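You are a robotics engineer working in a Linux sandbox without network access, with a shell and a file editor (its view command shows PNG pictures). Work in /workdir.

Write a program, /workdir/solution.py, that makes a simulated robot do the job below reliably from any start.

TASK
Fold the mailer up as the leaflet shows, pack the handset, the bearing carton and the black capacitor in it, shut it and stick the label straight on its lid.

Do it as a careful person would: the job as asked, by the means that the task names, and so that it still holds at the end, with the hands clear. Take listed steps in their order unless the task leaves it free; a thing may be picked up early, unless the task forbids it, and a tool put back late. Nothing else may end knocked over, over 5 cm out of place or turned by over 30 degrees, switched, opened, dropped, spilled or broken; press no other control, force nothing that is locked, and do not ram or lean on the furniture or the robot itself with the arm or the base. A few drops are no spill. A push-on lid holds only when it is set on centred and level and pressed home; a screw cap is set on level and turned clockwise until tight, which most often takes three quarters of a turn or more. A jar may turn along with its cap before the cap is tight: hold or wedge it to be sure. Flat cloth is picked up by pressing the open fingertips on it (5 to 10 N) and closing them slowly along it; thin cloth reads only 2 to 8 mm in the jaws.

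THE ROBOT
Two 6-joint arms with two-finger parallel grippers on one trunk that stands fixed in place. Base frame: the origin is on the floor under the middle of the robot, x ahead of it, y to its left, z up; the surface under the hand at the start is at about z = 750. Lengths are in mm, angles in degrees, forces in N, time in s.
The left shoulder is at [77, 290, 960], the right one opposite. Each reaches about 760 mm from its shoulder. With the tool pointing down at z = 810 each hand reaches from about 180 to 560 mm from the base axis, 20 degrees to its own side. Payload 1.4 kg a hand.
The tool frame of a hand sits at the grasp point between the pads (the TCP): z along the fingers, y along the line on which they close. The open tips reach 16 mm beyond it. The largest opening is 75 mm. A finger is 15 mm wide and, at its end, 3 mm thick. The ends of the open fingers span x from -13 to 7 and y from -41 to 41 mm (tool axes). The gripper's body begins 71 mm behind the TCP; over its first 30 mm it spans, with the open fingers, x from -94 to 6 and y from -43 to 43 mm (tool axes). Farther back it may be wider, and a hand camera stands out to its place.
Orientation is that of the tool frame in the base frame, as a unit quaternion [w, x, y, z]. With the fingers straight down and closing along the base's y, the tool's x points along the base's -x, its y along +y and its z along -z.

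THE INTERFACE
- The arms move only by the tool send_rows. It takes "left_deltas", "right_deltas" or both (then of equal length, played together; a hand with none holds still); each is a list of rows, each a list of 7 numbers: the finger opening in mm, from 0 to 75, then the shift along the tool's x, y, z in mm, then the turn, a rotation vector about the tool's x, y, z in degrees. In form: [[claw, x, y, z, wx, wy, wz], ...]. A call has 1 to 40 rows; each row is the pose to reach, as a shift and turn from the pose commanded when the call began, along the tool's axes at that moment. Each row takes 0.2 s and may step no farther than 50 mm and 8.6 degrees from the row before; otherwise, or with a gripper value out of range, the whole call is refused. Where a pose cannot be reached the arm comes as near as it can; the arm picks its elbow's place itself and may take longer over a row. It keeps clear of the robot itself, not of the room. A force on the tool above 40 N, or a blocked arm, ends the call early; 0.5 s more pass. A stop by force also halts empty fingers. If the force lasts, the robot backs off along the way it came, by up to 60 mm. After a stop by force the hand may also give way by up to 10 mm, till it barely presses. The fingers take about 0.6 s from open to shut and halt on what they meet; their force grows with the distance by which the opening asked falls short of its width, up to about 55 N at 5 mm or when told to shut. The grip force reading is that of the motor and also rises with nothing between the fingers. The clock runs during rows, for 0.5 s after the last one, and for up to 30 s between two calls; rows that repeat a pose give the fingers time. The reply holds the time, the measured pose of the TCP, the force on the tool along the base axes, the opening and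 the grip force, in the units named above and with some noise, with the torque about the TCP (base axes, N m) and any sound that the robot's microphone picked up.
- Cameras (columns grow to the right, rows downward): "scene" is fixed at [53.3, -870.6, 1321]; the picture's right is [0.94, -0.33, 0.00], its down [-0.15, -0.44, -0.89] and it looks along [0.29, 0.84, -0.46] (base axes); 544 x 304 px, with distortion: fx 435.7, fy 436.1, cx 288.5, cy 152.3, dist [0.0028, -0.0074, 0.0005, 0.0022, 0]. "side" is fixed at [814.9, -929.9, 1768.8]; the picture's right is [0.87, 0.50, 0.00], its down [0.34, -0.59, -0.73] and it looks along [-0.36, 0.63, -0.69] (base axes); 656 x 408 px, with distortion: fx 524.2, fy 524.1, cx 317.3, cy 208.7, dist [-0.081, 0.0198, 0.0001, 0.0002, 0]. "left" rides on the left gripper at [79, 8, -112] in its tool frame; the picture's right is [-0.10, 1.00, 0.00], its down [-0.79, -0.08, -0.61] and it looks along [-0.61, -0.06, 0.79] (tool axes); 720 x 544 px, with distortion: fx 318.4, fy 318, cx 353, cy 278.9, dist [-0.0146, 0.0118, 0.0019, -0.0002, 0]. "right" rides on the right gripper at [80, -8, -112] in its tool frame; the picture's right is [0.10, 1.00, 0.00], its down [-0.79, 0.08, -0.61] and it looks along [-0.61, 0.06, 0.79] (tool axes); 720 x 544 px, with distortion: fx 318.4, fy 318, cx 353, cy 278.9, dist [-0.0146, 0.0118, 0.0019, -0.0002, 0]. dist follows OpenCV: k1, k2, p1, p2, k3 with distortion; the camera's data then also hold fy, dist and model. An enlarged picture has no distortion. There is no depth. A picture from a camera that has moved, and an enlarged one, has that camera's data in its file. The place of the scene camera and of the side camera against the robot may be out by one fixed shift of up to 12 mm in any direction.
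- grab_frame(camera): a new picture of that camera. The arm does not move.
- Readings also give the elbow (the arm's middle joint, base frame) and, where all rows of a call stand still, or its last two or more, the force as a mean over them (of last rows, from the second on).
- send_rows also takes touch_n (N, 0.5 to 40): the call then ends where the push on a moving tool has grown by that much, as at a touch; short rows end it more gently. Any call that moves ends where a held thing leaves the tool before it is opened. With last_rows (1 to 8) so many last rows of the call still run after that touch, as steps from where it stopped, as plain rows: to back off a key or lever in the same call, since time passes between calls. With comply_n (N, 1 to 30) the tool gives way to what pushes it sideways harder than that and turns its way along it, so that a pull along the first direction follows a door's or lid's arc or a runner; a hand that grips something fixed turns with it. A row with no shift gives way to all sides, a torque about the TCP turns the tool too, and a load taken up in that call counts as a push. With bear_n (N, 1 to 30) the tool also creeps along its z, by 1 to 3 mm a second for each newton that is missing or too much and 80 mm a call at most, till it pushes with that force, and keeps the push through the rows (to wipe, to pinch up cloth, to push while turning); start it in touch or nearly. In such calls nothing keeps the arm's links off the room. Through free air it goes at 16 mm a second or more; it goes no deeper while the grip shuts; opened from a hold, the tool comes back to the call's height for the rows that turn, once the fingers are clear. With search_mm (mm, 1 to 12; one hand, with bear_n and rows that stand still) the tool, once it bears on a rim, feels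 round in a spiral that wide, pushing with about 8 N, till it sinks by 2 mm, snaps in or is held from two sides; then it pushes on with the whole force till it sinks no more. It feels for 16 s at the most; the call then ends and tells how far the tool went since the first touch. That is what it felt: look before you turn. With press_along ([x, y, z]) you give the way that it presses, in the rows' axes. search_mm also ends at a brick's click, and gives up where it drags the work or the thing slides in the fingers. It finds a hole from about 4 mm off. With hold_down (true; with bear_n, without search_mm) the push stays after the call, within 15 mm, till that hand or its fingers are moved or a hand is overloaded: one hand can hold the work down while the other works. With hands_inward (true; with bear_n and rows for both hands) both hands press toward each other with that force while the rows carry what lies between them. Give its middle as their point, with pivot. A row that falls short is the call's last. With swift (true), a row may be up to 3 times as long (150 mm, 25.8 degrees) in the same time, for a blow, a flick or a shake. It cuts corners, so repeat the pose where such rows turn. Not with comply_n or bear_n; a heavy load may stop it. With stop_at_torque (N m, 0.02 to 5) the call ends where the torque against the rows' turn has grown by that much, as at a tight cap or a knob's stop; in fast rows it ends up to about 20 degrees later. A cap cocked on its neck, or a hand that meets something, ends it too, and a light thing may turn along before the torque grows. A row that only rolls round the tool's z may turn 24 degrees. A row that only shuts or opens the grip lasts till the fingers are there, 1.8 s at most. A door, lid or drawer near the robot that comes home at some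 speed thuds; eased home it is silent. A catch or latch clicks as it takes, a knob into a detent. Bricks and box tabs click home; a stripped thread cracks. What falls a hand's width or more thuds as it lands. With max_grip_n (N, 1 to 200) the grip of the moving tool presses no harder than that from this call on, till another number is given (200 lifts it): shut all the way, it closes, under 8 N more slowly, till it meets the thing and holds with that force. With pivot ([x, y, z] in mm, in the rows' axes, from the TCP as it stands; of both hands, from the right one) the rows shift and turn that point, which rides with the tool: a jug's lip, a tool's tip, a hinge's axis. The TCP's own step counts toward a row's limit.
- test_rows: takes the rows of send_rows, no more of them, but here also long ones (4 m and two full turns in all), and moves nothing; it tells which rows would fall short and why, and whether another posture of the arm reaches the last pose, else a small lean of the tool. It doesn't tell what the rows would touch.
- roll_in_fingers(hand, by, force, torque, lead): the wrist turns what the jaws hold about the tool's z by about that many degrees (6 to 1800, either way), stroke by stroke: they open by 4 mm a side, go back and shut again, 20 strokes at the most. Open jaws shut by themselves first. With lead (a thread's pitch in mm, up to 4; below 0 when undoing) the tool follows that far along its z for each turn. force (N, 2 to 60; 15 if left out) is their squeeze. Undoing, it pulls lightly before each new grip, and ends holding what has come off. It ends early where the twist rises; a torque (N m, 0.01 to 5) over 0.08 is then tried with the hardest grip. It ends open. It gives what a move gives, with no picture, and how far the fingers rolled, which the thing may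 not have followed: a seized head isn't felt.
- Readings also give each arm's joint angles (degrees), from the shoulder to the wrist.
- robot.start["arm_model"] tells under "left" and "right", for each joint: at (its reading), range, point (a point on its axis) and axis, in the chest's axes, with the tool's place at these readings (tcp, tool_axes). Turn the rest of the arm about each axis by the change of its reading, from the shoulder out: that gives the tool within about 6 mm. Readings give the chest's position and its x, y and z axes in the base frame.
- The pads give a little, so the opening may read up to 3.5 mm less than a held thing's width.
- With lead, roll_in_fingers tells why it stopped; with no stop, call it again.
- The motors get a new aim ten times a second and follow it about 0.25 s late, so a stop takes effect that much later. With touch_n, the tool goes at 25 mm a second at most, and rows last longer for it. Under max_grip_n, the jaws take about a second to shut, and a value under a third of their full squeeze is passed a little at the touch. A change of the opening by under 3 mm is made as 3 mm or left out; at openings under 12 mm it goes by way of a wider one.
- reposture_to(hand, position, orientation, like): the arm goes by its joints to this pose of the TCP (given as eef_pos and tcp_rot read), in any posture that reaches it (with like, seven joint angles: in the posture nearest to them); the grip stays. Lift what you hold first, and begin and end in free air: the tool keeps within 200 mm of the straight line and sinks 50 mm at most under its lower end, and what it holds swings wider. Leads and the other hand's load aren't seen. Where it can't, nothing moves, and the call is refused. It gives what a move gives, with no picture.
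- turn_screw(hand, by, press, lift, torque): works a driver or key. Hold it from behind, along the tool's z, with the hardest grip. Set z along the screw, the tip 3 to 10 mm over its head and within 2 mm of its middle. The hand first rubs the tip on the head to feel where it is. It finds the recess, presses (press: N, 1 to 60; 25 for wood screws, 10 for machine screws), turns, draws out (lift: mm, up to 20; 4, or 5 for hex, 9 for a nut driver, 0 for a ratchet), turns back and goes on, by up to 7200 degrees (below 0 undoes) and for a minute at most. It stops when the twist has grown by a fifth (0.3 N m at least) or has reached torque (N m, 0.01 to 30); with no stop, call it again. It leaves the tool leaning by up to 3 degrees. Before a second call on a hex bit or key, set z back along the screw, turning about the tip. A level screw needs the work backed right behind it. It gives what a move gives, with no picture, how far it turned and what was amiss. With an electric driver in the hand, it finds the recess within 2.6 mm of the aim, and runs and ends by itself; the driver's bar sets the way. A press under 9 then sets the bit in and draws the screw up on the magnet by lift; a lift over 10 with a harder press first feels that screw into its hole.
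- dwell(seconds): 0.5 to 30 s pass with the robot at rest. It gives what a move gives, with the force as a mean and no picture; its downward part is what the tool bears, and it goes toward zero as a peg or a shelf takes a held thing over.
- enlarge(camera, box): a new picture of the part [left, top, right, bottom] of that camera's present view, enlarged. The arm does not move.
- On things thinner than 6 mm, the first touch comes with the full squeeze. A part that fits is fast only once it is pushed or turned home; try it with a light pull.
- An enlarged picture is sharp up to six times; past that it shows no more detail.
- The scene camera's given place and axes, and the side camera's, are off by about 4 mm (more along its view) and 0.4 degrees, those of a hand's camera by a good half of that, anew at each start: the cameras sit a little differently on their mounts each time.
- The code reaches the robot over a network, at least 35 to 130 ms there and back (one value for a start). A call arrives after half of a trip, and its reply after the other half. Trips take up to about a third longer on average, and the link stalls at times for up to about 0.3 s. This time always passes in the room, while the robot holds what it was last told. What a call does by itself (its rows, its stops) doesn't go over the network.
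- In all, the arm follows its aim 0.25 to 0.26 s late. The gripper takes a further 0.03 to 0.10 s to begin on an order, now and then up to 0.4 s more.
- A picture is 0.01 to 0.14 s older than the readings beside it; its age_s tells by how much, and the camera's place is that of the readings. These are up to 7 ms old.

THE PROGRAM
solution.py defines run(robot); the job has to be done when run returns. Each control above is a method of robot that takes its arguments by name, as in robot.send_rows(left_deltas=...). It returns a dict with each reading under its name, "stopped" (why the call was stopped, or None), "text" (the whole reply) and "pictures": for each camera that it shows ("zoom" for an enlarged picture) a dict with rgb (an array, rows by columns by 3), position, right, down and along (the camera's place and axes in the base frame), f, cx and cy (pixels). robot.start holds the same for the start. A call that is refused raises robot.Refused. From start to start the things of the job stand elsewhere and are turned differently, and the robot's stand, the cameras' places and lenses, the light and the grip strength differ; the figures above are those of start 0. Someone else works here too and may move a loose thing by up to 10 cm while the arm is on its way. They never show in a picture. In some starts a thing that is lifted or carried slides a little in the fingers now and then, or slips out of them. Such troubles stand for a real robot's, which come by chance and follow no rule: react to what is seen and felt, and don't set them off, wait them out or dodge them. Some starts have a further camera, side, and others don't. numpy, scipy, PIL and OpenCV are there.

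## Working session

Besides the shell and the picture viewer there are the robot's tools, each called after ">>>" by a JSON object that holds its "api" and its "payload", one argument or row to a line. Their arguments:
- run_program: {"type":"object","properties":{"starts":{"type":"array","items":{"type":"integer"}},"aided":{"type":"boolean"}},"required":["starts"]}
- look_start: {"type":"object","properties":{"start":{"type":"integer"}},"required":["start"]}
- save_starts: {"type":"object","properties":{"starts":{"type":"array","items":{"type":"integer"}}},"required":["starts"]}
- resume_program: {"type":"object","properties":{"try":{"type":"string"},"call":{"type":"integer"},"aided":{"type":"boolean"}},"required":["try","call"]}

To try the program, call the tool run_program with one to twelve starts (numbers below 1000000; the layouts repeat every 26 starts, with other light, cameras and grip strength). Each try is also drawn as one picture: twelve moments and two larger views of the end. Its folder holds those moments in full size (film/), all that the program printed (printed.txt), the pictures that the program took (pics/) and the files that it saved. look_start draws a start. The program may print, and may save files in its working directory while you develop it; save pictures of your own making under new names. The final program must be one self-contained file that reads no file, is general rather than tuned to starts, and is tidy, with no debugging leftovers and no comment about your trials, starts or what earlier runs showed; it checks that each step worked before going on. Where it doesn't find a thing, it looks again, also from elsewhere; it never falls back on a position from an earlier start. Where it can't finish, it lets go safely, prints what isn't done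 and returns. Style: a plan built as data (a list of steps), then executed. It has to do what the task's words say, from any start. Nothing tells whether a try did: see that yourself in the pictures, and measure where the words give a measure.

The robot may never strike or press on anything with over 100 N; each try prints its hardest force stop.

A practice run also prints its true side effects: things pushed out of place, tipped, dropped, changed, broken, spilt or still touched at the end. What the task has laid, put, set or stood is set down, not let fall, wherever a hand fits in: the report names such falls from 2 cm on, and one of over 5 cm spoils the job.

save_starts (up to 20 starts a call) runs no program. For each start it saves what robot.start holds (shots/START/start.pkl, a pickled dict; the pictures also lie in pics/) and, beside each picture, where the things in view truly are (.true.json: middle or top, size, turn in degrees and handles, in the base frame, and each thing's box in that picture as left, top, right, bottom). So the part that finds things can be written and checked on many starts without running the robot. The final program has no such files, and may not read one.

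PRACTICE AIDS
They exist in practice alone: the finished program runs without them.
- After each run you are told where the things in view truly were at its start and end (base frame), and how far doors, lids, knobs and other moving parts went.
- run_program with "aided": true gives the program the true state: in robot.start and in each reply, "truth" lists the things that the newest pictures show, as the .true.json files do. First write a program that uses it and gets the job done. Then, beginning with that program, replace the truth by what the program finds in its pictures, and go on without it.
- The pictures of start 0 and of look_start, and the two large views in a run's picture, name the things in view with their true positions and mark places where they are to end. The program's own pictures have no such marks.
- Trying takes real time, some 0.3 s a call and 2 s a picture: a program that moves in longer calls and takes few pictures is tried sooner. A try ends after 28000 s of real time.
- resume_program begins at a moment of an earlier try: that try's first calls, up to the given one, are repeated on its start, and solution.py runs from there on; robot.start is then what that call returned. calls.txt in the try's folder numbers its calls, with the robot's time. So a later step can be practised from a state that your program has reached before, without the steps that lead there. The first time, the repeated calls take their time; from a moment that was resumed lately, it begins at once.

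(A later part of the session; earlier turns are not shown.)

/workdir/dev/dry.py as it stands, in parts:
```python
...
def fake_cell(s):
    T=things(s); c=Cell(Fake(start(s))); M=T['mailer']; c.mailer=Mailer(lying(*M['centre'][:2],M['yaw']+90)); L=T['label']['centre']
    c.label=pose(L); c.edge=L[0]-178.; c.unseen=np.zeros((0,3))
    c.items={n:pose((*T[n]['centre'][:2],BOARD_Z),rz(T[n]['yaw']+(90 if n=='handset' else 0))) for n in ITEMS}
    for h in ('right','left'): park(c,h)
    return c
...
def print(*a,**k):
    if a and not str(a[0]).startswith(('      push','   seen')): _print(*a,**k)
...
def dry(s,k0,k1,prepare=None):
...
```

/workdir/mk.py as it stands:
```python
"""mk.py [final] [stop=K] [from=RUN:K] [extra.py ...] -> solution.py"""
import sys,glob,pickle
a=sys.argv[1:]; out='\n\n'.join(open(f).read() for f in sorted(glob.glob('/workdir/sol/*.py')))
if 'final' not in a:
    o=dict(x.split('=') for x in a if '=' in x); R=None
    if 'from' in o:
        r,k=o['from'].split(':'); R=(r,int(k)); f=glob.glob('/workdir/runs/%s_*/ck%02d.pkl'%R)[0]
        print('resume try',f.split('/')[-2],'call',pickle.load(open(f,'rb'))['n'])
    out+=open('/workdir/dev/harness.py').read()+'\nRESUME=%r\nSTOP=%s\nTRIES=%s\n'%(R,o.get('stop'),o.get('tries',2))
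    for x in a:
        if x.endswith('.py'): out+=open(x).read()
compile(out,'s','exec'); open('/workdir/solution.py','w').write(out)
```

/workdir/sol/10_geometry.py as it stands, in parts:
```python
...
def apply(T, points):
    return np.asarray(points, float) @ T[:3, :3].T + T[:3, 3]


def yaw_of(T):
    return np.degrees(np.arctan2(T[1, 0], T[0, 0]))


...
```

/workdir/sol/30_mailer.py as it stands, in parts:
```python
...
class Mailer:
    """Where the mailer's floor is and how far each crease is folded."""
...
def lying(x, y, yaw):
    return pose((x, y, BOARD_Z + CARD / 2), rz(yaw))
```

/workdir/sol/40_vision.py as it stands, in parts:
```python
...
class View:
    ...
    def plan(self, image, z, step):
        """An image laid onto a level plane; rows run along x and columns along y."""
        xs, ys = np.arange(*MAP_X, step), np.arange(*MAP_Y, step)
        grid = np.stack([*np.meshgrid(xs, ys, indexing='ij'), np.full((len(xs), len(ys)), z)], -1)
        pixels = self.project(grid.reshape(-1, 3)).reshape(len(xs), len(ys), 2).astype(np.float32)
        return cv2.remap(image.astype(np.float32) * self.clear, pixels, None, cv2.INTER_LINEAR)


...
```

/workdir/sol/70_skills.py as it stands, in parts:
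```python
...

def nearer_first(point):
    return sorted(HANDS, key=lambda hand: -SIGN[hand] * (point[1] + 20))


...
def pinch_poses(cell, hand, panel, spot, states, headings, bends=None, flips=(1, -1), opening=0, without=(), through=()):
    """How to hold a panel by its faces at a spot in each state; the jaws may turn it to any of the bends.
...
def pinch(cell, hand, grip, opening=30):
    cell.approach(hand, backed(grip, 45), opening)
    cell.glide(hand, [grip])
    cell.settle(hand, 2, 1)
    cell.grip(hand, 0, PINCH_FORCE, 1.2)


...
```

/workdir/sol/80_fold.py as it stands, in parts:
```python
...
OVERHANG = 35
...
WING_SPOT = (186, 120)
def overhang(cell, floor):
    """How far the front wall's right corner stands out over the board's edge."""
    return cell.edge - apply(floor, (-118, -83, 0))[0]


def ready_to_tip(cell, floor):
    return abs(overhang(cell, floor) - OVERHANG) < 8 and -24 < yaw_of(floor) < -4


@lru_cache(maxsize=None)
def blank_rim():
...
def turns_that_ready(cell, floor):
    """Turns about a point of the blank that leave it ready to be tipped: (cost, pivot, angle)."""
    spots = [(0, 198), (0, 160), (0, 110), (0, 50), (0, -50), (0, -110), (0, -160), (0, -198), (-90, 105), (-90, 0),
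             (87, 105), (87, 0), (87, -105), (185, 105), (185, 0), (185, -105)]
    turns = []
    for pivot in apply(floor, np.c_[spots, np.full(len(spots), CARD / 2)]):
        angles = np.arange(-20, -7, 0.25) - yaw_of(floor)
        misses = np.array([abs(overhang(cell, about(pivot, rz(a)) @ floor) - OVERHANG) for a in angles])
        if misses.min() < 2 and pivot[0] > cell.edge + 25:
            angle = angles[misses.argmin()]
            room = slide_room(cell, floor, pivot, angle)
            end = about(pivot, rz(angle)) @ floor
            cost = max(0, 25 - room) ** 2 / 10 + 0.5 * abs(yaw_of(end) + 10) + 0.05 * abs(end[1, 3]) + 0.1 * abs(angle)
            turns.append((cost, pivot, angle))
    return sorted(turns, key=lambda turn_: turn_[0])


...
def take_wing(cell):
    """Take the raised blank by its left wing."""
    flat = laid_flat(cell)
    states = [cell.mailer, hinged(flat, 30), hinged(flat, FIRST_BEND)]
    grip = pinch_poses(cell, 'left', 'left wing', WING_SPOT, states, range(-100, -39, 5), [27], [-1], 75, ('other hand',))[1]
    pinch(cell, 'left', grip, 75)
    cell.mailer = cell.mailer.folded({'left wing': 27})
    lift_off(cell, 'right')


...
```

```bash
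cd /workdir; python3 - <<'E'
def sub(f,a,b,n=1):
    s=open(f).read(); assert s.count(a)>=1,(f,a); open(f,'w').write(s.replace(a,b) if n==0 else s.replace(a,b,n))
sub('sol/80_fold.py',"""    grip = pinch_poses(cell, 'left', 'left wing', WING_SPOT, states, range(-100, -39, 5), [27], [-1], 75, ('other hand',))[1]
    pinch(cell, 'left', grip, 75)
""","""    plan = lambda spot: pinch_poses(cell, 'left', 'left wing', spot, states, range(-100, -39, 4), [27], [-1], 75, ('other hand',))
    pinch(cell, 'left', first_possible(plan, (WING_SPOT, (173, 119), (162, 115)))[1], 75)
""")
sub('sol/70_skills.py',"def nearer_first(point):",'''def first_possible(plan, choices):
    """The plan for the first of the choices that has one."""
    for choice in choices[:-1]:
        with suppress(Trouble):
            return plan(choice)
    return plan(choices[-1])


def nearer_first(point):''')
sub('sol/80_fold.py',"0.1 * abs(angle)\n            turns.append((cost,","0.1 * abs(angle)\n            cost += 2 * max(0, apply(end, (*WING_SPOT, 0))[0] - 645)\n            turns.append((cost,")
E
OMP_NUM_THREADS=1 timeout 100 python3 dev/dry.py 6 10 22 2>&1 | tail -1; (OMP_NUM_THREADS=1 python3 dev/dry.py 3 50 22 21 2 6 > dev/d0.txt 2>&1 &) ; OMP_NUM_THREADS=1 python3 dev/dry.py 3 50 14 11 12 4 > dev/d1.txt 2>&1; sleep 20; cat dev/d0.txt dev/d1.txt | cut -c1-200; python3 mk.py
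```

```text
22 FAILED 6 take_wing the left hand has no room for its work ['take_wing', 'first_possible', '<lambda>', 'pinch_poses', 'choose', 'choose'] [446.6 -12.2] -18
    aside bearing carton True [465. 266.] [420. 360.] 120
    aside black capacitor True [544. 308.] [420. 480.] 60
22 ok t803 cpu 67 [424.9  80.  762.8] 0
    aside handset True [487. 332.] [420. 390.] 60
    aside black capacitor True [472. 244.] [360. 480.] 60
21 ok t807 cpu 74 [424.9  80.  762.8] 0
    aside handset True [535. 362.] [420. 450.] 90
    aside bearing carton True [411. 329.] [360. 360.] 60
    aside black capacitor True [346. 245.] [480. 390.] 60
2 ok t827 cpu 68 [424.9 130.  762.8] 0
6 ok t757 cpu 67 [424.9 130.  762.8] 0
    aside handset True [478. 259.] [390. 480.] 120
14 ok t776 cpu 66 [424.9  80.  762.8] 0
    aside handset True [429. 310.] [480. 450.] 90
11 ok t786 cpu 70 [424.9 130.  762.8] 0
    aside handset True [482. 153.] [420. 330.] 60
    aside black capacitor True [294.  61.] [330. 360.] 60
12 ok t807 cpu 73 [431.4   0.  762.8] 0
    aside black capacitor True [486. 304.] [360. 450.] 60
4 ok t784 cpu 70 [424.9  80.  762.8] 0
```

```bash
cd /workdir; cat > /tmp/t.py <<'E'
__name__='x'
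exec(open('/workdir/dev/dry.py').read())
import copy
for s,y in [(int(a.split(',')[0]),int(a.split(',')[1])) for a in sys.argv[1:]]:
  c0=fake_cell(s); c0.items={}; out=[]
  for yaw in (-21,-18,-15,-12,-9,-6,-3):
    r=''
    for oh in (28,42):
      c=copy.deepcopy(c0); f=lying(0,y,yaw); c.mailer=Mailer(lying(overhang(c,f)-oh,y,yaw)); k=0
      try:
        for k,a in enumerate((tip_blank,take_wing,bend_front_wall)): a(c)
        r+='.'
      except Trouble: r+='TWB'[k]
    out.append('%d:%s'%(yaw,r))
  print('edge',round(c0.edge),'y',y,' '.join(out),flush=True)
E
(OMP_NUM_THREADS=1 python3 /tmp/t.py 9,-20 9,30 2,60 19,-100 > dev/d0.txt 2>&1 &); OMP_NUM_THREADS=1 python3 /tmp/t.py 0,-100 11,60 5,-120 6,60; sleep 15; cat dev/d0.txt
```

```text
edge 199 y -100 -21:.T -18:.. -15:.. -12:.. -9:.. -6:.B -3:.B
edge 199 y 60 -21:.T -18:.. -15:.. -12:.. -9:.. -6:.B -3:.B
edge 249 y -120 -21:.. -18:.. -15:.. -12:.. -9:.. -6:.. -3:..
Still running in the background as job /tmp/bash_jobs.1000/66c250dc82d4 (pid 10878).
```

```bash
sleep 100; cat /tmp/bash_jobs.1000/66c250dc82d4/stdout; cat /workdir/dev/d0.txt; nproc; uptime
```

```text
edge 199 y -100 -21:.T -18:.. -15:.. -12:.. -9:.. -6:.B -3:.B
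edge 199 y 60 -21:.T -18:.. -15:.. -12:.. -9:.. -6:.B -3:.B
edge 249 y -120 -21:.. -18:.. -15:.. -12:.. -9:.. -6:.. -3:..
edge 249 y 60 -21:.. -18:.. -15:.. -12:.. -9:.. -6:.. -3:..
edge 349 y -20 -21:WW -18:WW -15:.. -12:.. -9:.. -6:.. -3:..
edge 349 y 30 -21:WW -18:WW -15:.. -12:.. -9:.. -6:.. -3:..
edge 299 y 60 -21:WW -18:.. -15:.. -12:.. -9:.. -6:.. -3:..
edge 299 y -100 -21:.. -18:.. -15:.. -12:.. -9:.. -6:.. -3:..
edge 349 y -20 -21:WW -18:WW -15:.. -12:.. -9:.. -6:.. -3:..
edge 349 y 30 -21:WW -18:WW -15:.. -12:.. -9:.. -6:.. -3:..
edge 299 y 60 -21:WW -18:.. -15:.. -12:.. -9:.. -6:.. -3:..
edge 299 y -100 -21:.. -18:.. -15:.. -12:.. -9:.. -6:.. -3:..
2
 07:06:44 up 10:47,  0 users,  load average: 0.46, 1.32, 1.58
```

```bash
cd /workdir; python3 - <<'E'
def sub(f,a,b,n=1):
    s=open(f).read(); assert s.count(a)>=1,(f,a); open(f,'w').write(s.replace(a,b) if n==0 else s.replace(a,b,n))
def cut(f,a,b,new):
    s=open(f).read(); i=s.index(a); j=s.index(b,i) if b else len(s); open(f,'w').write(s[:i]+new+s[j:])
sub('sol/80_fold.py',"""    plan = lambda spot: pinch_poses(cell, 'left', 'left wing', spot, states, range(-100, -39, 4), [27], [-1], 75, ('other hand',))
    pinch(cell, 'left', first_possible(plan, (WING_SPOT, (173, 119), (162, 115)))[1], 75)
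""","""    grip = pinch_poses(cell, 'left', 'left wing', WING_SPOT, states, range(-100, -39, 4), [27], [-1], 75, ('other hand',))[1]
    pinch(cell, 'left', grip, 75)
""")
cut('sol/70_skills.py','def first_possible','def nearer_first','')
sub('sol/80_fold.py',"            cost += 2 * max(0, apply(end, (*WING_SPOT, 0))[0] - 645)\n","")
cut('sol/80_fold.py','def ready_to_tip','@lru_cache','''def tipping_yaws(cell):
    """Between these yaws the left hand reaches the wing and the right one keeps clear of the robot's stand."""
    return np.interp(cell.edge, (250, 350), (-19.5, -16)), np.interp(cell.edge, (200, 250), (-7.5, -3))


def ready_to_tip(cell, floor):
    least, most = tipping_yaws(cell)
    return abs(overhang(cell, floor) - OVERHANG) < 8 and least < yaw_of(floor) < most


''')
sub('sol/80_fold.py',"angles = np.arange(-20, -7, 0.25) - yaw_of(floor)","angles = np.arange(*np.add(tipping_yaws(cell), (2, -2)), 0.25) - yaw_of(floor)")
sub('sol/80_fold.py',"abs(yaw_of(end) + 10)","abs(yaw_of(end) + 11)")
E
(OMP_NUM_THREADS=1 python3 dev/dry.py 3 9 $(seq 0 2 25) > dev/d0.txt 2>&1 &) ; OMP_NUM_THREADS=1 python3 dev/dry.py 3 9 $(seq 1 2 25) > dev/d1.txt 2>&1; sleep 25; cat dev/d0.txt dev/d1.txt | grep -v aside| cut -c1-200 | tr '\n' ';'; python3 mk.py
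```

```text
0 ok t102 cpu 27 [431.6 -15.  762.8] 0;2 ok t167 cpu 28 [431.6  50.  762.8] 0;4 ok t124 cpu 27 [431.5  -0.7 762.8] -6;6 ok t98 cpu 24 [431.6  50.  762.8] 0;8 ok t149 cpu 27 [431.6  -0.  762.8] 0;10 ok t155 cpu 32 [431.6   0.  762.8] 0;12 ok t154 cpu 30 [431.6   0.  762.8] 0;14 ok t121 cpu 25 [431.6  -0.  762.8] 0;16 ok t120 cpu 27 [431.6   0.  762.8] 0;18 ok t121 cpu 25 [431.6   0.  762.8] 0;20 ok t178 cpu 31 [431.6   0.  762.8] 0;22 ok t146 cpu 24 [431.6  -0.  762.8] 0;24 ok t150 cpu 26 [431.6  -0.  762.8] 0;1 ok t119 cpu 27 [431.6   0.  762.8] 0;3 ok t100 cpu 29 [431.6   0.  762.8] 0;5 ok t151 cpu 31 [431.6   0.  762.8] 0;7 ok t157 cpu 31 [431.6   0.  762.8] 0;9 ok t126 cpu 24 [431.6  -0.  762.8] 0;11 ok t122 cpu 26 [431.6  50.  762.8] 0;13 ok t149 cpu 29 [431.6   0.  762.8] 0;15 ok t99 cpu 25 [431.6   0.  762.8] 0;17 ok t143 cpu 27 [431.6  -0.  762.8] 0;19 ok t148 cpu 27 [431.6  -0.  762.8] 0;21 ok t143 cpu 27 [431.6   0.  762.8] 0;23 ok t152 cpu 28 [431.6  -0.  762.8] 0;25 ok t149 cpu 25 [431.6  -0.  762.8] 0;
```

>>> {"api": "run_program", "payload": {
  "starts": [3,12,22,2],
  "aided": true
}}

```text
start 3: the program ran to its end; ended at 813 s after 923 calls; force stops 0; side effects: none; picture: runs/076_start3/film.png
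truly, at the start (base frame, mm): mailer middle [337.0, -40.0, 763.0], turned -90.0 degrees; handset middle [355.0, 317.0, 770.0], turned -95.0 degrees; mailer inside top [341.0, -40.0, 764.0], turned -90.0 degrees; bearing carton middle [239.0, 178.0, 770.0], turned 86.0 degrees; black capacitor middle [239.0, 320.0, 771.0], turned -56.0 degrees; label middle [377.0, -360.0, 837.0], turned -90.0 degrees; mailer left inner wall middle [337.0, 143.0, 763.0], turned to -0.0 degrees (shut 90.0, open 0.0); label feeder middle [410.0, -360.0, 799.0], turned -90.0 degrees; mailer left wall top middle [337.0, 110.0, 763.0], turned to -0.0 degrees (shut 90.0, open 0.0); mailer left outer wall middle [337.0, 77.0, 763.0], turned to 0.0 degrees (shut 90.0, open 0.0); mailer left back ear middle [422.0, 68.0, 763.0], turned to 0.0 degrees (shut 90.0, open 0.0); mailer left front ear middle [252.0, 68.0, 763.0], turned to -0.0 degrees (shut 90.0, open 0.0); mailer right inner wall middle [337.0, -223.0, 763.0], turned to -0.0 degrees (shut 90.0, open 0.0); mailer left lid wing middle [511.0, 61.0, 763.0], turned to 0.0 degrees (shut 90.0, open 0.0); mailer right wall top middle [337.0, -190.0, 763.0], turned to -0.0 degrees (shut 90.0, open 0.0); mailer back wall middle [424.0, -40.0, 763.0], turned to -0.0 degrees (shut 90.0, open 0.0)
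truly, at the end (base frame, mm): mailer middle [431.0, 24.0, 763.0], turned -91.0 degrees; handset middle [355.0, 317.0, 770.0], turned -95.0 degrees; mailer inside top [435.0, 24.0, 764.0], turned -91.0 degrees; bearing carton middle [427.0, -21.0, 772.0], turned -176.0 degrees; black capacitor middle [431.0, 70.0, 773.0], turned -10.0 degrees; label middle [377.0, -360.0, 837.0], turned -90.0 degrees; label feeder middle [410.0, -360.0, 799.0], turned -90.0 degrees; mailer left lid wing middle [487.0, 124.0, 881.0], turned to 1.9 degrees (shut 90.0, open 0.0); mailer left wall top middle [432.0, 108.0, 825.0], turned to 87.8 degrees (shut 90.0, open 0.0); mailer left front ear middle [401.0, 108.0, 792.0], turned to 89.5 degrees (shut 90.0, open 0.0); mailer left outer wall middle [432.0, 110.0, 794.0], turned to 89.6 degrees (shut 90.0, open 0.0); mailer left inner wall middle [432.0, 105.0, 795.0], turned to 92.1 degrees (shut 90.0, open 0.0); mailer left back ear middle [464.0, 107.0, 793.0], turned to 89.5 degrees (shut 90.0, open 0.0); mailer right lid wing middle [484.0, -78.0, 881.0], turned to 0.1 degrees (shut 90.0, open 0.0); mailer right wall top middle [429.0, -60.0, 825.0], turned to 88.1 degrees (shut 90.0, open 0.0); mailer right outer wall middle [429.0, -62.0, 794.0], turned to 89.6 degrees (shut 90.0, open 0.0)
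truly, parts that move: mailer left inner wall turns from 90 (shut) to 0 (open) degrees: -0 at the start, -0.4 to 104.5 on the way, 92.1 at the end; mailer left wall top turns from 90 (shut) to 0 (open) degrees: -0 at the start, -0.7 to 100.5 on the way, 87.8 at the end; mailer left outer wall turns from 90 (shut) to 0 (open) degrees: 0 at the start, -3.5 to 90.4 on the way, 89.6 at the end; mailer left back ear turns from 90 (shut) to 0 (open) degrees: 0 at the start, -11.9 to 145.7 on the way, 89.5 at the end; mailer left front ear turns from 90 (shut) to 0 (open) degrees: -0 at the start, -6 to 155.3 on the way, 89.5 at the end; mailer right inner wall turns from 90 (shut) to 0 (open) degrees: -0 at the start, -0 to 104.5 on the way, 92.2 at the end; mailer left lid wing turns from 90 (shut) to 0 (open) degrees: 0 at the start, -9.3 to 28 on the way, 1.9 at the end; mailer right wall top turns from 90 (shut) to 0 (open) degrees: -0 at the start, -0 to 100.8 on the way, 88.1 at the end
? RBE 86/? RO 90/90 RT 90/? RI 90/92
   [839 ] l tip(m) [-3.  16.2 11.2] miss [-1.   0.9 -4.3] F [-0.3 -0.4  0.6] w 29.9
   seen [-11.8  18.4   0.8]
   [846 t751 real 111 cpu 4] M [421.9  21.6 762.7] yaw -1.3 (true [421.6  22.8 763. ] -1 tilt 0) front 89/90 back 89/89 LFE 95/90 LBE 86/90 LO 89/90 LT 90/88 LI 83/92 RFE 91/? RBE 86/? RO 90/? RT 90/? RI 90/?
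== 29 slide_over black capacitor (call 846)
   MOVED 854 black capacitor [427.  41. 773.] -> [431.  66. 773.] yaw -7.0 tilt 0
FAILED Trouble('the black capacitor is not in the box') ['slide_over:2174', 'look_into_box:2141']
   [861 ] l tip(m) [-23.   41.6 110.7] miss [-0.2 -0.  -1. ] F [-0.2 -0.6  0.9] w 0.0
   [861 ] r tip(m) [ -85.2 -422.3  187.1] miss [ 2.3 -1.2  0.2] F [0.2 0.2 0. ] w 30.3
   [865 t769 fail] M [421.9  21.6 762.7] yaw -1.3 (true [421.6  22.8 763. ] -1 tilt 0) front 89/90 back 89/89 LFE 95/90 LBE 86/90 LO 89/90 LT 90/88 LI 83/92 RFE 91/? RBE 86/? RO 90/? RT 90/? RI 90/?
Trying to pack the black capacitor: the black capacitor is not in the box
   [881 t776 recovered] M [422.9  22.6 762.7] yaw -1.3 (true [421.6  22.8 763. ] -1 tilt 0) front 89/? back 89/? LFE 95/90 LBE 86/? LO 89/90 LT 90/88 LI 83/92 RFE 91/? RBE 86/? RO 90/90 RT 90/88 RI 90/92
== 27 park right (call 881)
== 28 put_in black capacitor (call 883)
== 29 slide_over black capacitor (call 883)
FAILED Trouble('the black capacitor is not in the box') ['slide_over:2174', 'look_into_box:2141']
   [894 ] l tip(m) [-24.1  41.8 110.2] miss [ 1.2 -0.5 -0.3] F [-0.7  0.4  1.1] w 0.0
   [894 ] r tip(m) [ -83.3 -422.5  185.5] miss [-0.1 -2.4  0.9] F [-0.4 -0.1  0.1] w 30.3
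   [898 t796 fail] M [422.9  22.6 762.7] yaw -1.3 (true [421.6  22.8 763. ] -1 tilt 0) front 89/90 back 89/89 LFE 95/90 LBE 86/90 LO 89/90 LT 90/88 LI 83/92 RFE 91/? RBE 86/? RO 90/? RT 90/? RI 90/?
Trying to pack the black capacitor: the black capacitor is not in the box
   [914 t803 recovered] M [422.6  23.1 762.6] yaw -1.2 (true [421.6  22.8 763. ] -1 tilt 0) front 89/? back 89/? LFE 95/90 LBE 86/? LO 89/90 LT 90/88 LI 83/92 RFE 91/? RBE 86/? RO 90/90 RT 90/88 RI 90/92
Not done: pack the black capacitor; pack the handset; fold the tuck and the right wing in; fold the left wing in; shut the lid; peel the label off its feeder; stick the label on the lid; leave the lid shut.
   [923 t813 end] M [422.6  23.1 762.6] yaw -1.2 (true [421.6  22.8 763. ] -1 tilt 0) front 89/? back 89/? LFE 95/90 LBE 86/90 LO 89/90 LT 90/88 LI 83/92 RFE 91/? RBE 86/? RO 90/90 RT 90/88 RI 90/?

start 12: the program ran to its end; ended at 145 s after 177 calls; force stops 0; side effects: none; picture: runs/076_start12/film.png
truly, at the start (base frame, mm): mailer middle [468.0, -72.0, 763.0], turned -161.0 degrees; handset middle [482.0, 153.0, 770.0], turned 61.0 degrees; mailer inside top [469.0, -76.0, 764.0], turned -161.0 degrees; bearing carton middle [261.0, 174.0, 770.0], turned 91.0 degrees; black capacitor middle [294.0, 61.0, 771.0], turned -172.0 degrees; label middle [427.0, -460.0, 837.0], turned -90.0 degrees; mailer right back ear middle [394.0, -188.0, 763.0], turned to 0.0 degrees (shut 90.0, open 0.0); mailer right inner wall middle [295.0, -133.0, 763.0], turned to -0.0 degrees (shut 90.0, open 0.0); mailer right wall top middle [326.0, -122.0, 763.0], turned to -0.0 degrees (shut 90.0, open 0.0); mailer right outer wall middle [358.0, -111.0, 763.0], turned to 0.0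 degrees (shut 90.0, open 0.0); mailer right lid wing middle [431.0, -270.0, 763.0], turned to 0.0 degrees (shut 90.0, open 0.0); packing board middle [469.0, -140.0, 756.0], turned -90.0 degrees; mailer right front ear middle [338.0, -27.0, 763.0], turned to -0.0 degrees (shut 90.0, open 0.0); mailer back wall middle [497.0, -154.0, 763.0], turned to -0.0 degrees (shut 90.0, open 0.0); mailer front wall middle [439.0, 10.0, 763.0], turned to 0.0 degrees (shut 90.0, open 0.0); mailer lid middle [525.0, -235.0, 763.0], turned to -0.0 degrees (shut 90.0, open 0.0)
truly, at the end (base frame, mm): mailer middle [468.0, -72.0, 763.0], turned -161.0 degrees; handset middle [434.0, 333.0, 765.0], turned 148.0 degrees; mailer inside top [469.0, -76.0, 764.0], turned -161.0 degrees; bearing carton middle [261.0, 174.0, 770.0], turned 91.0 degrees; black capacitor middle [294.0, 61.0, 771.0], turned -172.0 degrees; label middle [427.0, -460.0, 837.0], turned -90.0 degrees; label feeder middle [460.0, -460.0, 799.0], turned -90.0 degrees; mailer right lid wing middle [431.0, -270.0, 763.0], turned to 0.0 degrees (shut 90.0, open 0.0); mailer right back ear middle [394.0, -188.0, 763.0], turned to 0.0 degrees (shut 90.0, open 0.0); mailer tuck flap middle [553.0, -313.0, 763.0], turned to -0.0 degrees (shut 90.0, open 0.0); mailer lid middle [525.0, -235.0, 763.0], turned to -0.0 degrees (shut 90.0, open 0.0); mailer right inner wall middle [295.0, -133.0, 763.0], turned to -0.0 degrees (shut 90.0, open 0.0); mailer right wall top middle [326.0, -122.0, 763.0], turned to -0.0 degrees (shut 90.0, open 0.0); mailer right outer wall middle [358.0, -111.0, 763.0], turned to 0.0 degrees (shut 90.0, open 0.0); mailer back wall middle [497.0, -154.0, 763.0], turned to -0.0 degrees (shut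 90.0, open 0.0); packing board middle [469.0, -140.0, 756.0], turned -90.0 degrees
truly, parts that move: mailer right back ear turns from 90 (shut) to 0 (open) degrees: 0 at the start, 0 to 0 on the way, 0 at the end; mailer right inner wall turns from 90 (shut) to 0 (open) degrees: -0 at the start, -0 to -0 on the way, -0 at the end; mailer right wall top turns from 90 (shut) to 0 (open) degrees: -0 at the start, -0 to -0 on the way, -0 at the end; mailer right outer wall turns from 90 (shut) to 0 (open) degrees: 0 at the start, 0 to 0 on the way, 0 at the end; mailer right lid wing turns from 90 (shut) to 0 (open) degrees: 0 at the start, 0 to 0 on the way, 0 at the end; mailer right front ear turns from 90 (shut) to 0 (open) degrees: -0 at the start, -0 to -0 on the way, -0 at the end; mailer back wall turns from 90 (shut) to 0 (open) degrees: -0 at the start, -0 to -0 on the way, -0 at the end; mailer front wall turns from 90 (shut) to 0 (open) degrees: 0 at the start, 0 to 0 on the way, 0 at the end
 miss [ 0.9 -0.3  0.7] F [-2.4  1.3 -0.7] w 35.5
   MOVED 95 handset [482. 152. 771.] -> [480. 153. 799.] yaw 61.0 tilt 0
   MOVED 97 handset [480. 153. 799.] -> [427. 331. 800.] yaw 150.0 tilt 0
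   MOVED 107 handset [429. 330. 793.] -> [434. 331. 772.] yaw 150.0 tilt 1
   [108 t100 set down] M [458.6 -74.2 762.8] yaw -70.7 (true [458.6 -74.2 763. ] -71 tilt 0) 
   [108 ] l tip(m) [-394.   102.4    5.7] miss [-5.4 -1.5 -3.6] F [-0.6  0.   0.7] w 35.5
   TEXT 120 stopped in row 3 (left hand): the arm was blocked; the commanded pose is now the measured one 
   REACH 120 the left forearm leant on something, up to 13 N
   TEXT 125 stopped in row 7 (left hand): the arm was blocked (forearm on something outside); the commanded pose is now the measured one 
   REACH 125 the left forearm leant on something, up to 36 N
FAILED Trouble('the handset is not to be seen') ['clear_space:2120', 'set_aside:2103', 'find_again:2045']
   [128 ] l tip(m) [-399.5  161.3  160.2] miss [ -0.7 -10.1   0.1] F [-5.6 -1.4 -2.3] w 61.4
   [128 ] r tip(m) [ 265.  -229.5  186.3] miss [-0.  -0.2  0. ] F [ 0.6  0.5 -0.7] w 74.9
   [132 t115 fail] M [458.6 -74.2 762.8] yaw -70.7 (true [458.6 -74.2 763. ] -71 tilt 0) 
Trying to clear the space: the handset is not to be seen
   [148 t125 recovered] M [458.7 -75.2 762.6] yaw -70.8 (true [458.6 -74.2 763. ] -71 tilt 0) 
== 3 clear_space  (call 148)
FAILED Trouble('there is no free place for the black capacitor') ['clear_space:2120', 'set_aside:2104']
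   [148 ] l tip(m) [-96.2  82.5 157.8] miss [-8.  -9.8  0.9] F [-0.7 -0.4 -0.3] w 61.4
   [148 ] r tip(m) [ -54.5 -111.7  162.1] miss [ 0.9 -0.9  0.6] F [-1.  -3.8 -0.3] w 74.9
   [152 t125 fail] M [458.7 -75.2 762.6] yaw -70.8 (true [458.6 -74.2 763. ] -71 tilt 0) 
Trying to clear the space: there is no free place for the black capacitor
   [168 t135 recovered] M [459.5 -74.3 762.7] yaw -70.8 (true [458.6 -74.2 763. ] -71 tilt 0) 
Not done: clear the space; lift the lid off the board; fold the back wall up; fold the front wall up; fold the left ears in and roll the left wall over them; fold the right ears in and roll the right wall over them; pack the bearing carton; pack the black capacitor; pack the handset; fold the tuck and the right wing in; fold the left wing in; shut the lid; peel the label off its feeder; stick the label on the lid; leave the lid shut.
   [177 t144 end] M [459.5 -74.3 762.7] yaw -70.8 (true [458.6 -74.2 763. ] -71 tilt 0) 
   label-lid [ 180.8 -165.9   74. ] yaw -19 tilt 0

start 22: the program ran to its end; ended at 491 s after 571 calls; force stops 0; side effects: none; picture: runs/076_start22/film.png
truly, at the start (base frame, mm): mailer middle [487.0, 10.0, 763.0], turned -90.0 degrees; handset middle [495.0, 398.0, 770.0], turned 19.0 degrees; mailer inside top [491.0, 10.0, 764.0], turned -90.0 degrees; bearing carton middle [465.0, 266.0, 770.0], turned -137.0 degrees; black capacitor middle [544.0, 308.0, 771.0], turned -45.0 degrees; label middle [527.0, -310.0, 837.0], turned -90.0 degrees; label feeder middle [560.0, -310.0, 799.0], turned -90.0 degrees; mailer right inner wall middle [487.0, -173.0, 763.0], turned to -0.0 degrees (shut 90.0, open 0.0); mailer right front ear middle [402.0, -98.0, 763.0], turned to -0.0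 degrees (shut 90.0, open 0.0); mailer right wall top middle [487.0, -140.0, 763.0], turned to -0.0 degrees (shut 90.0, open 0.0); mailer right outer wall middle [487.0, -107.0, 763.0], turned to 0.0 degrees (shut 90.0, open 0.0)
truly, at the end (base frame, mm): mailer middle [471.0, -32.0, 763.0], turned -83.0 degrees; handset middle [495.0, 398.0, 770.0], turned 19.0 degrees; mailer inside top [474.0, -31.0, 764.0], turned -83.0 degrees; bearing carton middle [416.0, 356.0, 770.0], turned -150.0 degrees; black capacitor middle [418.0, 475.0, 765.0], turned 57.0 degrees; label middle [527.0, -310.0, 837.0], turned -90.0 degrees; label feeder middle [560.0, -310.0, 799.0], turned -90.0 degrees; mailer right front ear middle [425.0, -147.0, 792.0], turned to -1.0 degrees (shut 90.0, open 0.0); mailer right inner wall middle [494.0, -213.0, 763.0], turned to 0.2 degrees (shut 90.0, open 0.0); mailer right wall top middle [490.0, -181.0, 763.0], turned to 0.3 degrees (shut 90.0, open 0.0); mailer left inner wall middle [447.0, 150.0, 763.0], turned to 0.0 degrees (shut 90.0, open 0.0); mailer right outer wall middle [486.0, -148.0, 763.0], turned to -0.0 degrees (shut 90.0, open 0.0); mailer left wall top middle [451.0, 117.0, 763.0], turned to -0.0 degrees (shut 90.0, open 0.0); mailer right lid wing middle [559.0, -122.0, 879.0], turned to 0.1 degrees (shut 90.0, open 0.0); mailer left front ear middle [397.0, 68.0, 792.0], turned to -1.0 degrees (shut 90.0, open 0.0); mailer right back ear middle [546.0, -131.0, 792.0], turned to -1.1 degrees (shut 90.0, open 0.0)
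truly, parts that move: mailer right inner wall turns from 90 (shut) to 0 (open) degrees: -0 at the start, -0 to 0.6 on the way, 0.2 at the end; mailer right front ear turns from 90 (shut) to 0 (open) degrees: -0 at the start, -13.3 to 2.9 on the way, -1 at the end; mailer right wall top turns from 90 (shut) to 0 (open) degrees: -0 at the start, -0.1 to 0.8 on the way, 0.3 at the end; mailer right outer wall turns from 90 (shut) to 0 (open) degrees: 0 at the start, -0.2 to 2.7 on the way, -0 at the end; mailer right back ear turns from 90 (shut) to 0 (open) degrees: 0 at the start, -1.2 to 1.4 on the way, -1.1 at the end; mailer left inner wall turns from 90 (shut) to 0 (open) degrees: -0 at the start, -0 to 0.1 on the way, 0 at the end; mailer left wall top turns from 90 (shut) to 0 (open) degrees: -0 at the start, -0 to -0 on the way, -0 at the end; mailer left front ear turns from 90 (shut) to 0 (open) degrees: -0 at the start, -13.3 to 0.1 on the way, -1 at the end
7.8 762.8] yaw -9.2 (true [447.2 -18.6 763. ] -8 tilt 0) front 29/29 back 153/? lid 4/13 LBE 0/-9 LW 27/-9
   [421 ] l tip(m) [-51.7 106.9  62. ] miss [-3.1  0.1 -3.7] F [-0.2  0.7  2.4] w 1.2
   MOVED 424 mailer [444. -19. 763.] -> [469. -33. 765.] yaw -83.0 tilt 1
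   [434 t396 real 110 cpu 1] M [472.6 -32.8 762.8] yaw 7.4 (true [471.2 -31.6 763. ] 8 tilt 0) front 29/29 back 84/?
== 11 raise_front_wall  (call 434)
   [467 t421 pushed] M [472.6 -32.8 762.8] yaw 7.4 (true [472.2 -31.6 763. ] 8 tilt 0) front 147/144 back 84/85 LFE 0/-12 RFE 0/-12
   [476 t431 swept] M [472.7 -32.6 761.9] yaw 7.3 (true [472.2 -31.6 763. ] 8 tilt 0) front 82/84 back 85/85
   [484 t436 real 113 cpu 5] M [473.  -32.4 762.1] yaw 7.4 (true [472.2 -31.6 763. ] 8 tilt 0) front 83/84 back 85/?
== 12 hold_box right (call 484)
FAILED Trouble('the mailer is not where it should be') ['hold_box:1876', 'look:1149']
   [500 ] l tip(m) [-65.6  79.1 160.8] miss [-2.6 -1.6  1.7] F [ 2.1 -2.5  0.2] w 0.0
   [500 ] r tip(m) [-62.7 -55.8  30.4] miss [0.6 2.7 2.9] F [-3.4 -1.9 16.4] w 1.6
   [504 t451 fail] M [476.5  -6.1 762. ] yaw 5.5 (true [473.2 -31.6 763. ] 7 tilt 0) front 85/89 back 85/82
Trying to fold the left ears in and roll the left wall over them: the mailer is not where it should be
   [524 t461 recovered] M [473.2 -31.6 762.5] yaw 7.5 (true [473.2 -31.6 763. ] 8 tilt 0) front 85/84 back 80/? LI -3/?
== 12 hold_box right (call 524)
FAILED Trouble('the mailer is not where it should be') ['hold_box:1876', 'look:1149']
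   [538 ] l tip(m) [-61.6 107.1 165. ] miss [-1.4 -0.9  0.7] F [ 1.4 -1.3  1.3] w 0.0
   [538 ] r tip(m) [-61.5 -50.2  27.7] miss [0.4 3.  4.5] F [-0.8 -0.9 16.6] w 1.6
   [542 t472 fail] M [477.3 -13.1 762.3] yaw 4.3 (true [474.2 -31.6 763. ] 7 tilt 0) front 89/89 back 80/80 LI -3/?
Trying to fold the left ears in and roll the left wall over them: the mailer is not where it should be
   [562 t481 recovered] M [473.6 -31.9 762.4] yaw 7.4 (true [474.2 -31.6 763. ] 7 tilt 0) front 89/84 back 78/? LFE -4/-1 LI -3/?
Not done: fold the left ears in and roll the left wall over them; fold the right ears in and roll the right wall over them; pack the bearing carton; pack the black capacitor; pack the handset; fold the tuck and the right wing in; fold the left wing in; shut the lid; peel the label off its feeder; stick the label on the lid; leave the lid shut.
   [571 t491 end] M [473.6 -31.9 762.4] yaw 7.4 (true [474.2 -31.6 763. ] 7 tilt 0) front 89/? back 78/? LFE -4/-1 LI -3/0

start 2: the program ran to its end; ended at 368 s after 378 calls; force stops 0; side effects: none; picture: runs/076_start2/film.png
truly, at the start (base frame, mm): mailer middle [437.0, 60.0, 763.0], turned -90.0 degrees; handset middle [535.0, 362.0, 770.0], turned 74.0 degrees; mailer inside top [441.0, 60.0, 764.0], turned -90.0 degrees; bearing carton middle [411.0, 329.0, 770.0], turned -4.0 degrees; black capacitor middle [346.0, 245.0, 771.0], turned -116.0 degrees; label middle [477.0, -260.0, 837.0], turned -90.0 degrees; mailer right front ear middle [352.0, -48.0, 763.0], turned to -0.0 degrees (shut 90.0, open 0.0); mailer left front ear middle [352.0, 168.0, 763.0], turned to -0.0 degrees (shut 90.0, open 0.0); mailer front wall middle [350.0, 60.0, 763.0], turned to 0.0 degrees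 (shut 90.0, open 0.0); mailer left inner wall middle [437.0, 243.0, 763.0], turned to -0.0 degrees (shut 90.0, open 0.0); mailer left wall top middle [437.0, 210.0, 763.0], turned to -0.0 degrees (shut 90.0, open 0.0); mailer left outer wall middle [437.0, 177.0, 763.0], turned to 0.0 degrees (shut 90.0, open 0.0); mailer right outer wall middle [437.0, -57.0, 763.0], turned to 0.0 degrees (shut 90.0, open 0.0); mailer right wall top middle [437.0, -90.0, 763.0], turned to -0.0 degrees (shut 90.0, open 0.0); mailer right inner wall middle [437.0, -123.0, 763.0], turned to -0.0 degrees (shut 90.0, open 0.0); mailer left back ear middle [522.0, 168.0, 763.0], turned to 0.0 degrees (shut 90.0, open 0.0)
truly, at the end (base frame, mm): mailer middle [412.0, 42.0, 763.0], turned -86.0 degrees; handset middle [414.0, 472.0, 770.0], turned 150.0 degrees; mailer inside top [416.0, 42.0, 764.0], turned -86.0 degrees; bearing carton middle [477.0, 383.0, 770.0], turned 90.0 degrees; black capacitor middle [354.0, 386.0, 771.0], turned 120.0 degrees; label middle [477.0, -260.0, 837.0], turned -90.0 degrees; mailer left inner wall middle [399.0, 224.0, 763.0], turned to 0.0 degrees (shut 90.0, open 0.0); label feeder middle [510.0, -260.0, 799.0], turned -90.0 degrees; mailer left wall top middle [401.0, 192.0, 763.0], turned to -0.0 degrees (shut 90.0, open 0.0); mailer left front ear middle [323.0, 144.0, 778.0], turned to 0.1 degrees (shut 90.0, open 0.0); mailer left outer wall middle [404.0, 158.0, 763.0], turned to 0.0 degrees (shut 90.0, open 0.0); mailer right inner wall middle [424.0, -141.0, 764.0], turned to 1.1 degrees (shut 90.0, open 0.0); mailer left back ear middle [487.0, 155.0, 774.0], turned to 0.0 degrees (shut 90.0, open 0.0); mailer right wall top middle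 [422.0, -108.0, 763.0], turned to 1.1 degrees (shut 90.0, open 0.0); mailer right front ear middle [338.0, -72.0, 778.0], turned to 1.2 degrees (shut 90.0, open 0.0); mailer left lid wing middle [568.0, 153.0, 812.0], turned to 11.8 degrees (shut 90.0, open 0.0)
truly, parts that move: mailer right front ear turns from 90 (shut) to 0 (open) degrees: -0 at the start, -0 to 2.8 on the way, 1.2 at the end; mailer left front ear turns from 90 (shut) to 0 (open) degrees: -0 at the start, -0 to 0.1 on the way, 0.1 at the end; mailer front wall turns from 90 (shut) to 0 (open) degrees: 0 at the start, -6.4 to 64.5 on the way, 29.8 at the end; mailer left inner wall turns from 90 (shut) to 0 (open) degrees: -0 at the start, -0 to -0 on the way, 0 at the end; mailer left wall top turns from 90 (shut) to 0 (open) degrees: -0 at the start, -0 to -0 on the way, -0 at the end; mailer left outer wall turns from 90 (shut) to 0 (open) degrees: 0 at the start, -0.3 to 0.6 on the way, 0 at the end; mailer right outer wall turns from 90 (shut) to 0 (open) degrees: 0 at the start, 0 to 3.2 on the way, 0 at the end; mailer right wall top turns from 90 (shut) to 0 (open) degrees: -0 at the start, -0 to 1.2 on the way, 1.1 at the end
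ack_wall  (call 287)
   MOVED 289 mailer [432.  50. 763.] -> [412.  42. 763.] yaw -86.0 tilt 0
   [306 t318 regrasped] M [432.8  49.  762.8] yaw -0.1 (true [414.9  43.7 763. ] 4 tilt 0) front 30/30 back 64/23 lid 7/-1 LW 27/12
   [306 ] l tip(m) [ 91.2 105.6 113.5] miss [ 2.5 -0.4  5. ] F [-3.3  0.2 -0.3] w 0.0
   [306 ] r tip(m) [-23.1 -64.7   0.5] miss [3.  4.6 4.8] F [-4.2 -2.1 14.6] w 0.0
   [309 t322 pin leaves] M [432.8  49.  762.8] yaw -0.1 (true [415.9  43.7 763. ] 4 tilt 0) front 30/30 back 125/23 lid 7/? LW 27/?
   [309 ] l tip(m) [-39.6 107.4  77.5] miss [17.5 -0.6 19.8] F [-0.6 -1.5 -1.7] w 0.0
   [309 ] r tip(m) [-23.1 -64.6   0.5] miss [3.  4.5 4.8] F [-5.2 -2.6 14.6] w 0.0
   [315 t328 unpinned] M [432.8  49.  762.8] yaw -0.1 (true [415.9  43.7 763. ] 4 tilt 0) front 30/30 back 153/? lid 7/? LW 27/?
   [320 t332 over] M [432.8  49.  762.8] yaw -0.1 (true [415.9  43.7 763. ] 4 tilt 0) front 30/30 back 153/? lid 7/? LW 27/?
   [320 ] l tip(m) [-64.9 109.9  40.7] miss [ 8.4 -3.5 14.3] F [0.5 1.3 1.2] w 0.0
   [333 t346 real 148 cpu 11] M [415.8  43.8 762.9] yaw 4.0 (true [415.9  43.7 763. ] 4 tilt 0) front 30/30 back 22/? LW 12/?
Trying to fold the back wall up: the result is not as it should be
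   [349 t352 recovered] M [415.7  43.5 762.9] yaw 4.0 (true [415.9  43.7 763. ] 4 tilt 0) front 30/30 back 22/? LW 13/?
== 10 raise_back_wall  (call 349)
FAILED Trouble('the left hand has no room for its work') ['raise_back_wall:1831', 'back_swing:1771', 'pinch_poses:1381', 'choose:940']
   [349 ] l tip(m) [-59.9 102.8 163.5] miss [-1.5 -0.3 -0.9] F [1.3 0.  0.6] w 30.1
   [349 ] r tip(m) [ -18.3 -130.9  158. ] miss [ 0.9 -0.1  2.2] F [3.2 1.3 0.2] w 0.0
   [353 t352 fail] M [415.7  43.5 762.9] yaw 4.0 (true [415.9  43.7 763. ] 4 tilt 0) front 30/30 back 22/? LW 13/?
Trying to fold the back wall up: the left hand has no room for its work
   [369 t358 recovered] M [415.6  43.6 762.9] yaw 4.0 (true [415.9  43.7 763. ] 4 tilt 0) front 30/30 back 22/? LW 12/?
Not done: fold the back wall up; fold the front wall up; fold the left ears in and roll the left wall over them; fold the right ears in and roll the right wall over them; pack the bearing carton; pack the black capacitor; pack the handset; fold the tuck and the right wing in; fold the left wing in; shut the lid; peel the label off its feeder; stick the label on the lid; leave the lid shut.
   [378 t368 end] M [415.6  43.6 762.9] yaw 4.0 (true [415.9  43.7 763. ] 4 tilt 0) front 30/? back 22/? LW 12/12
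```

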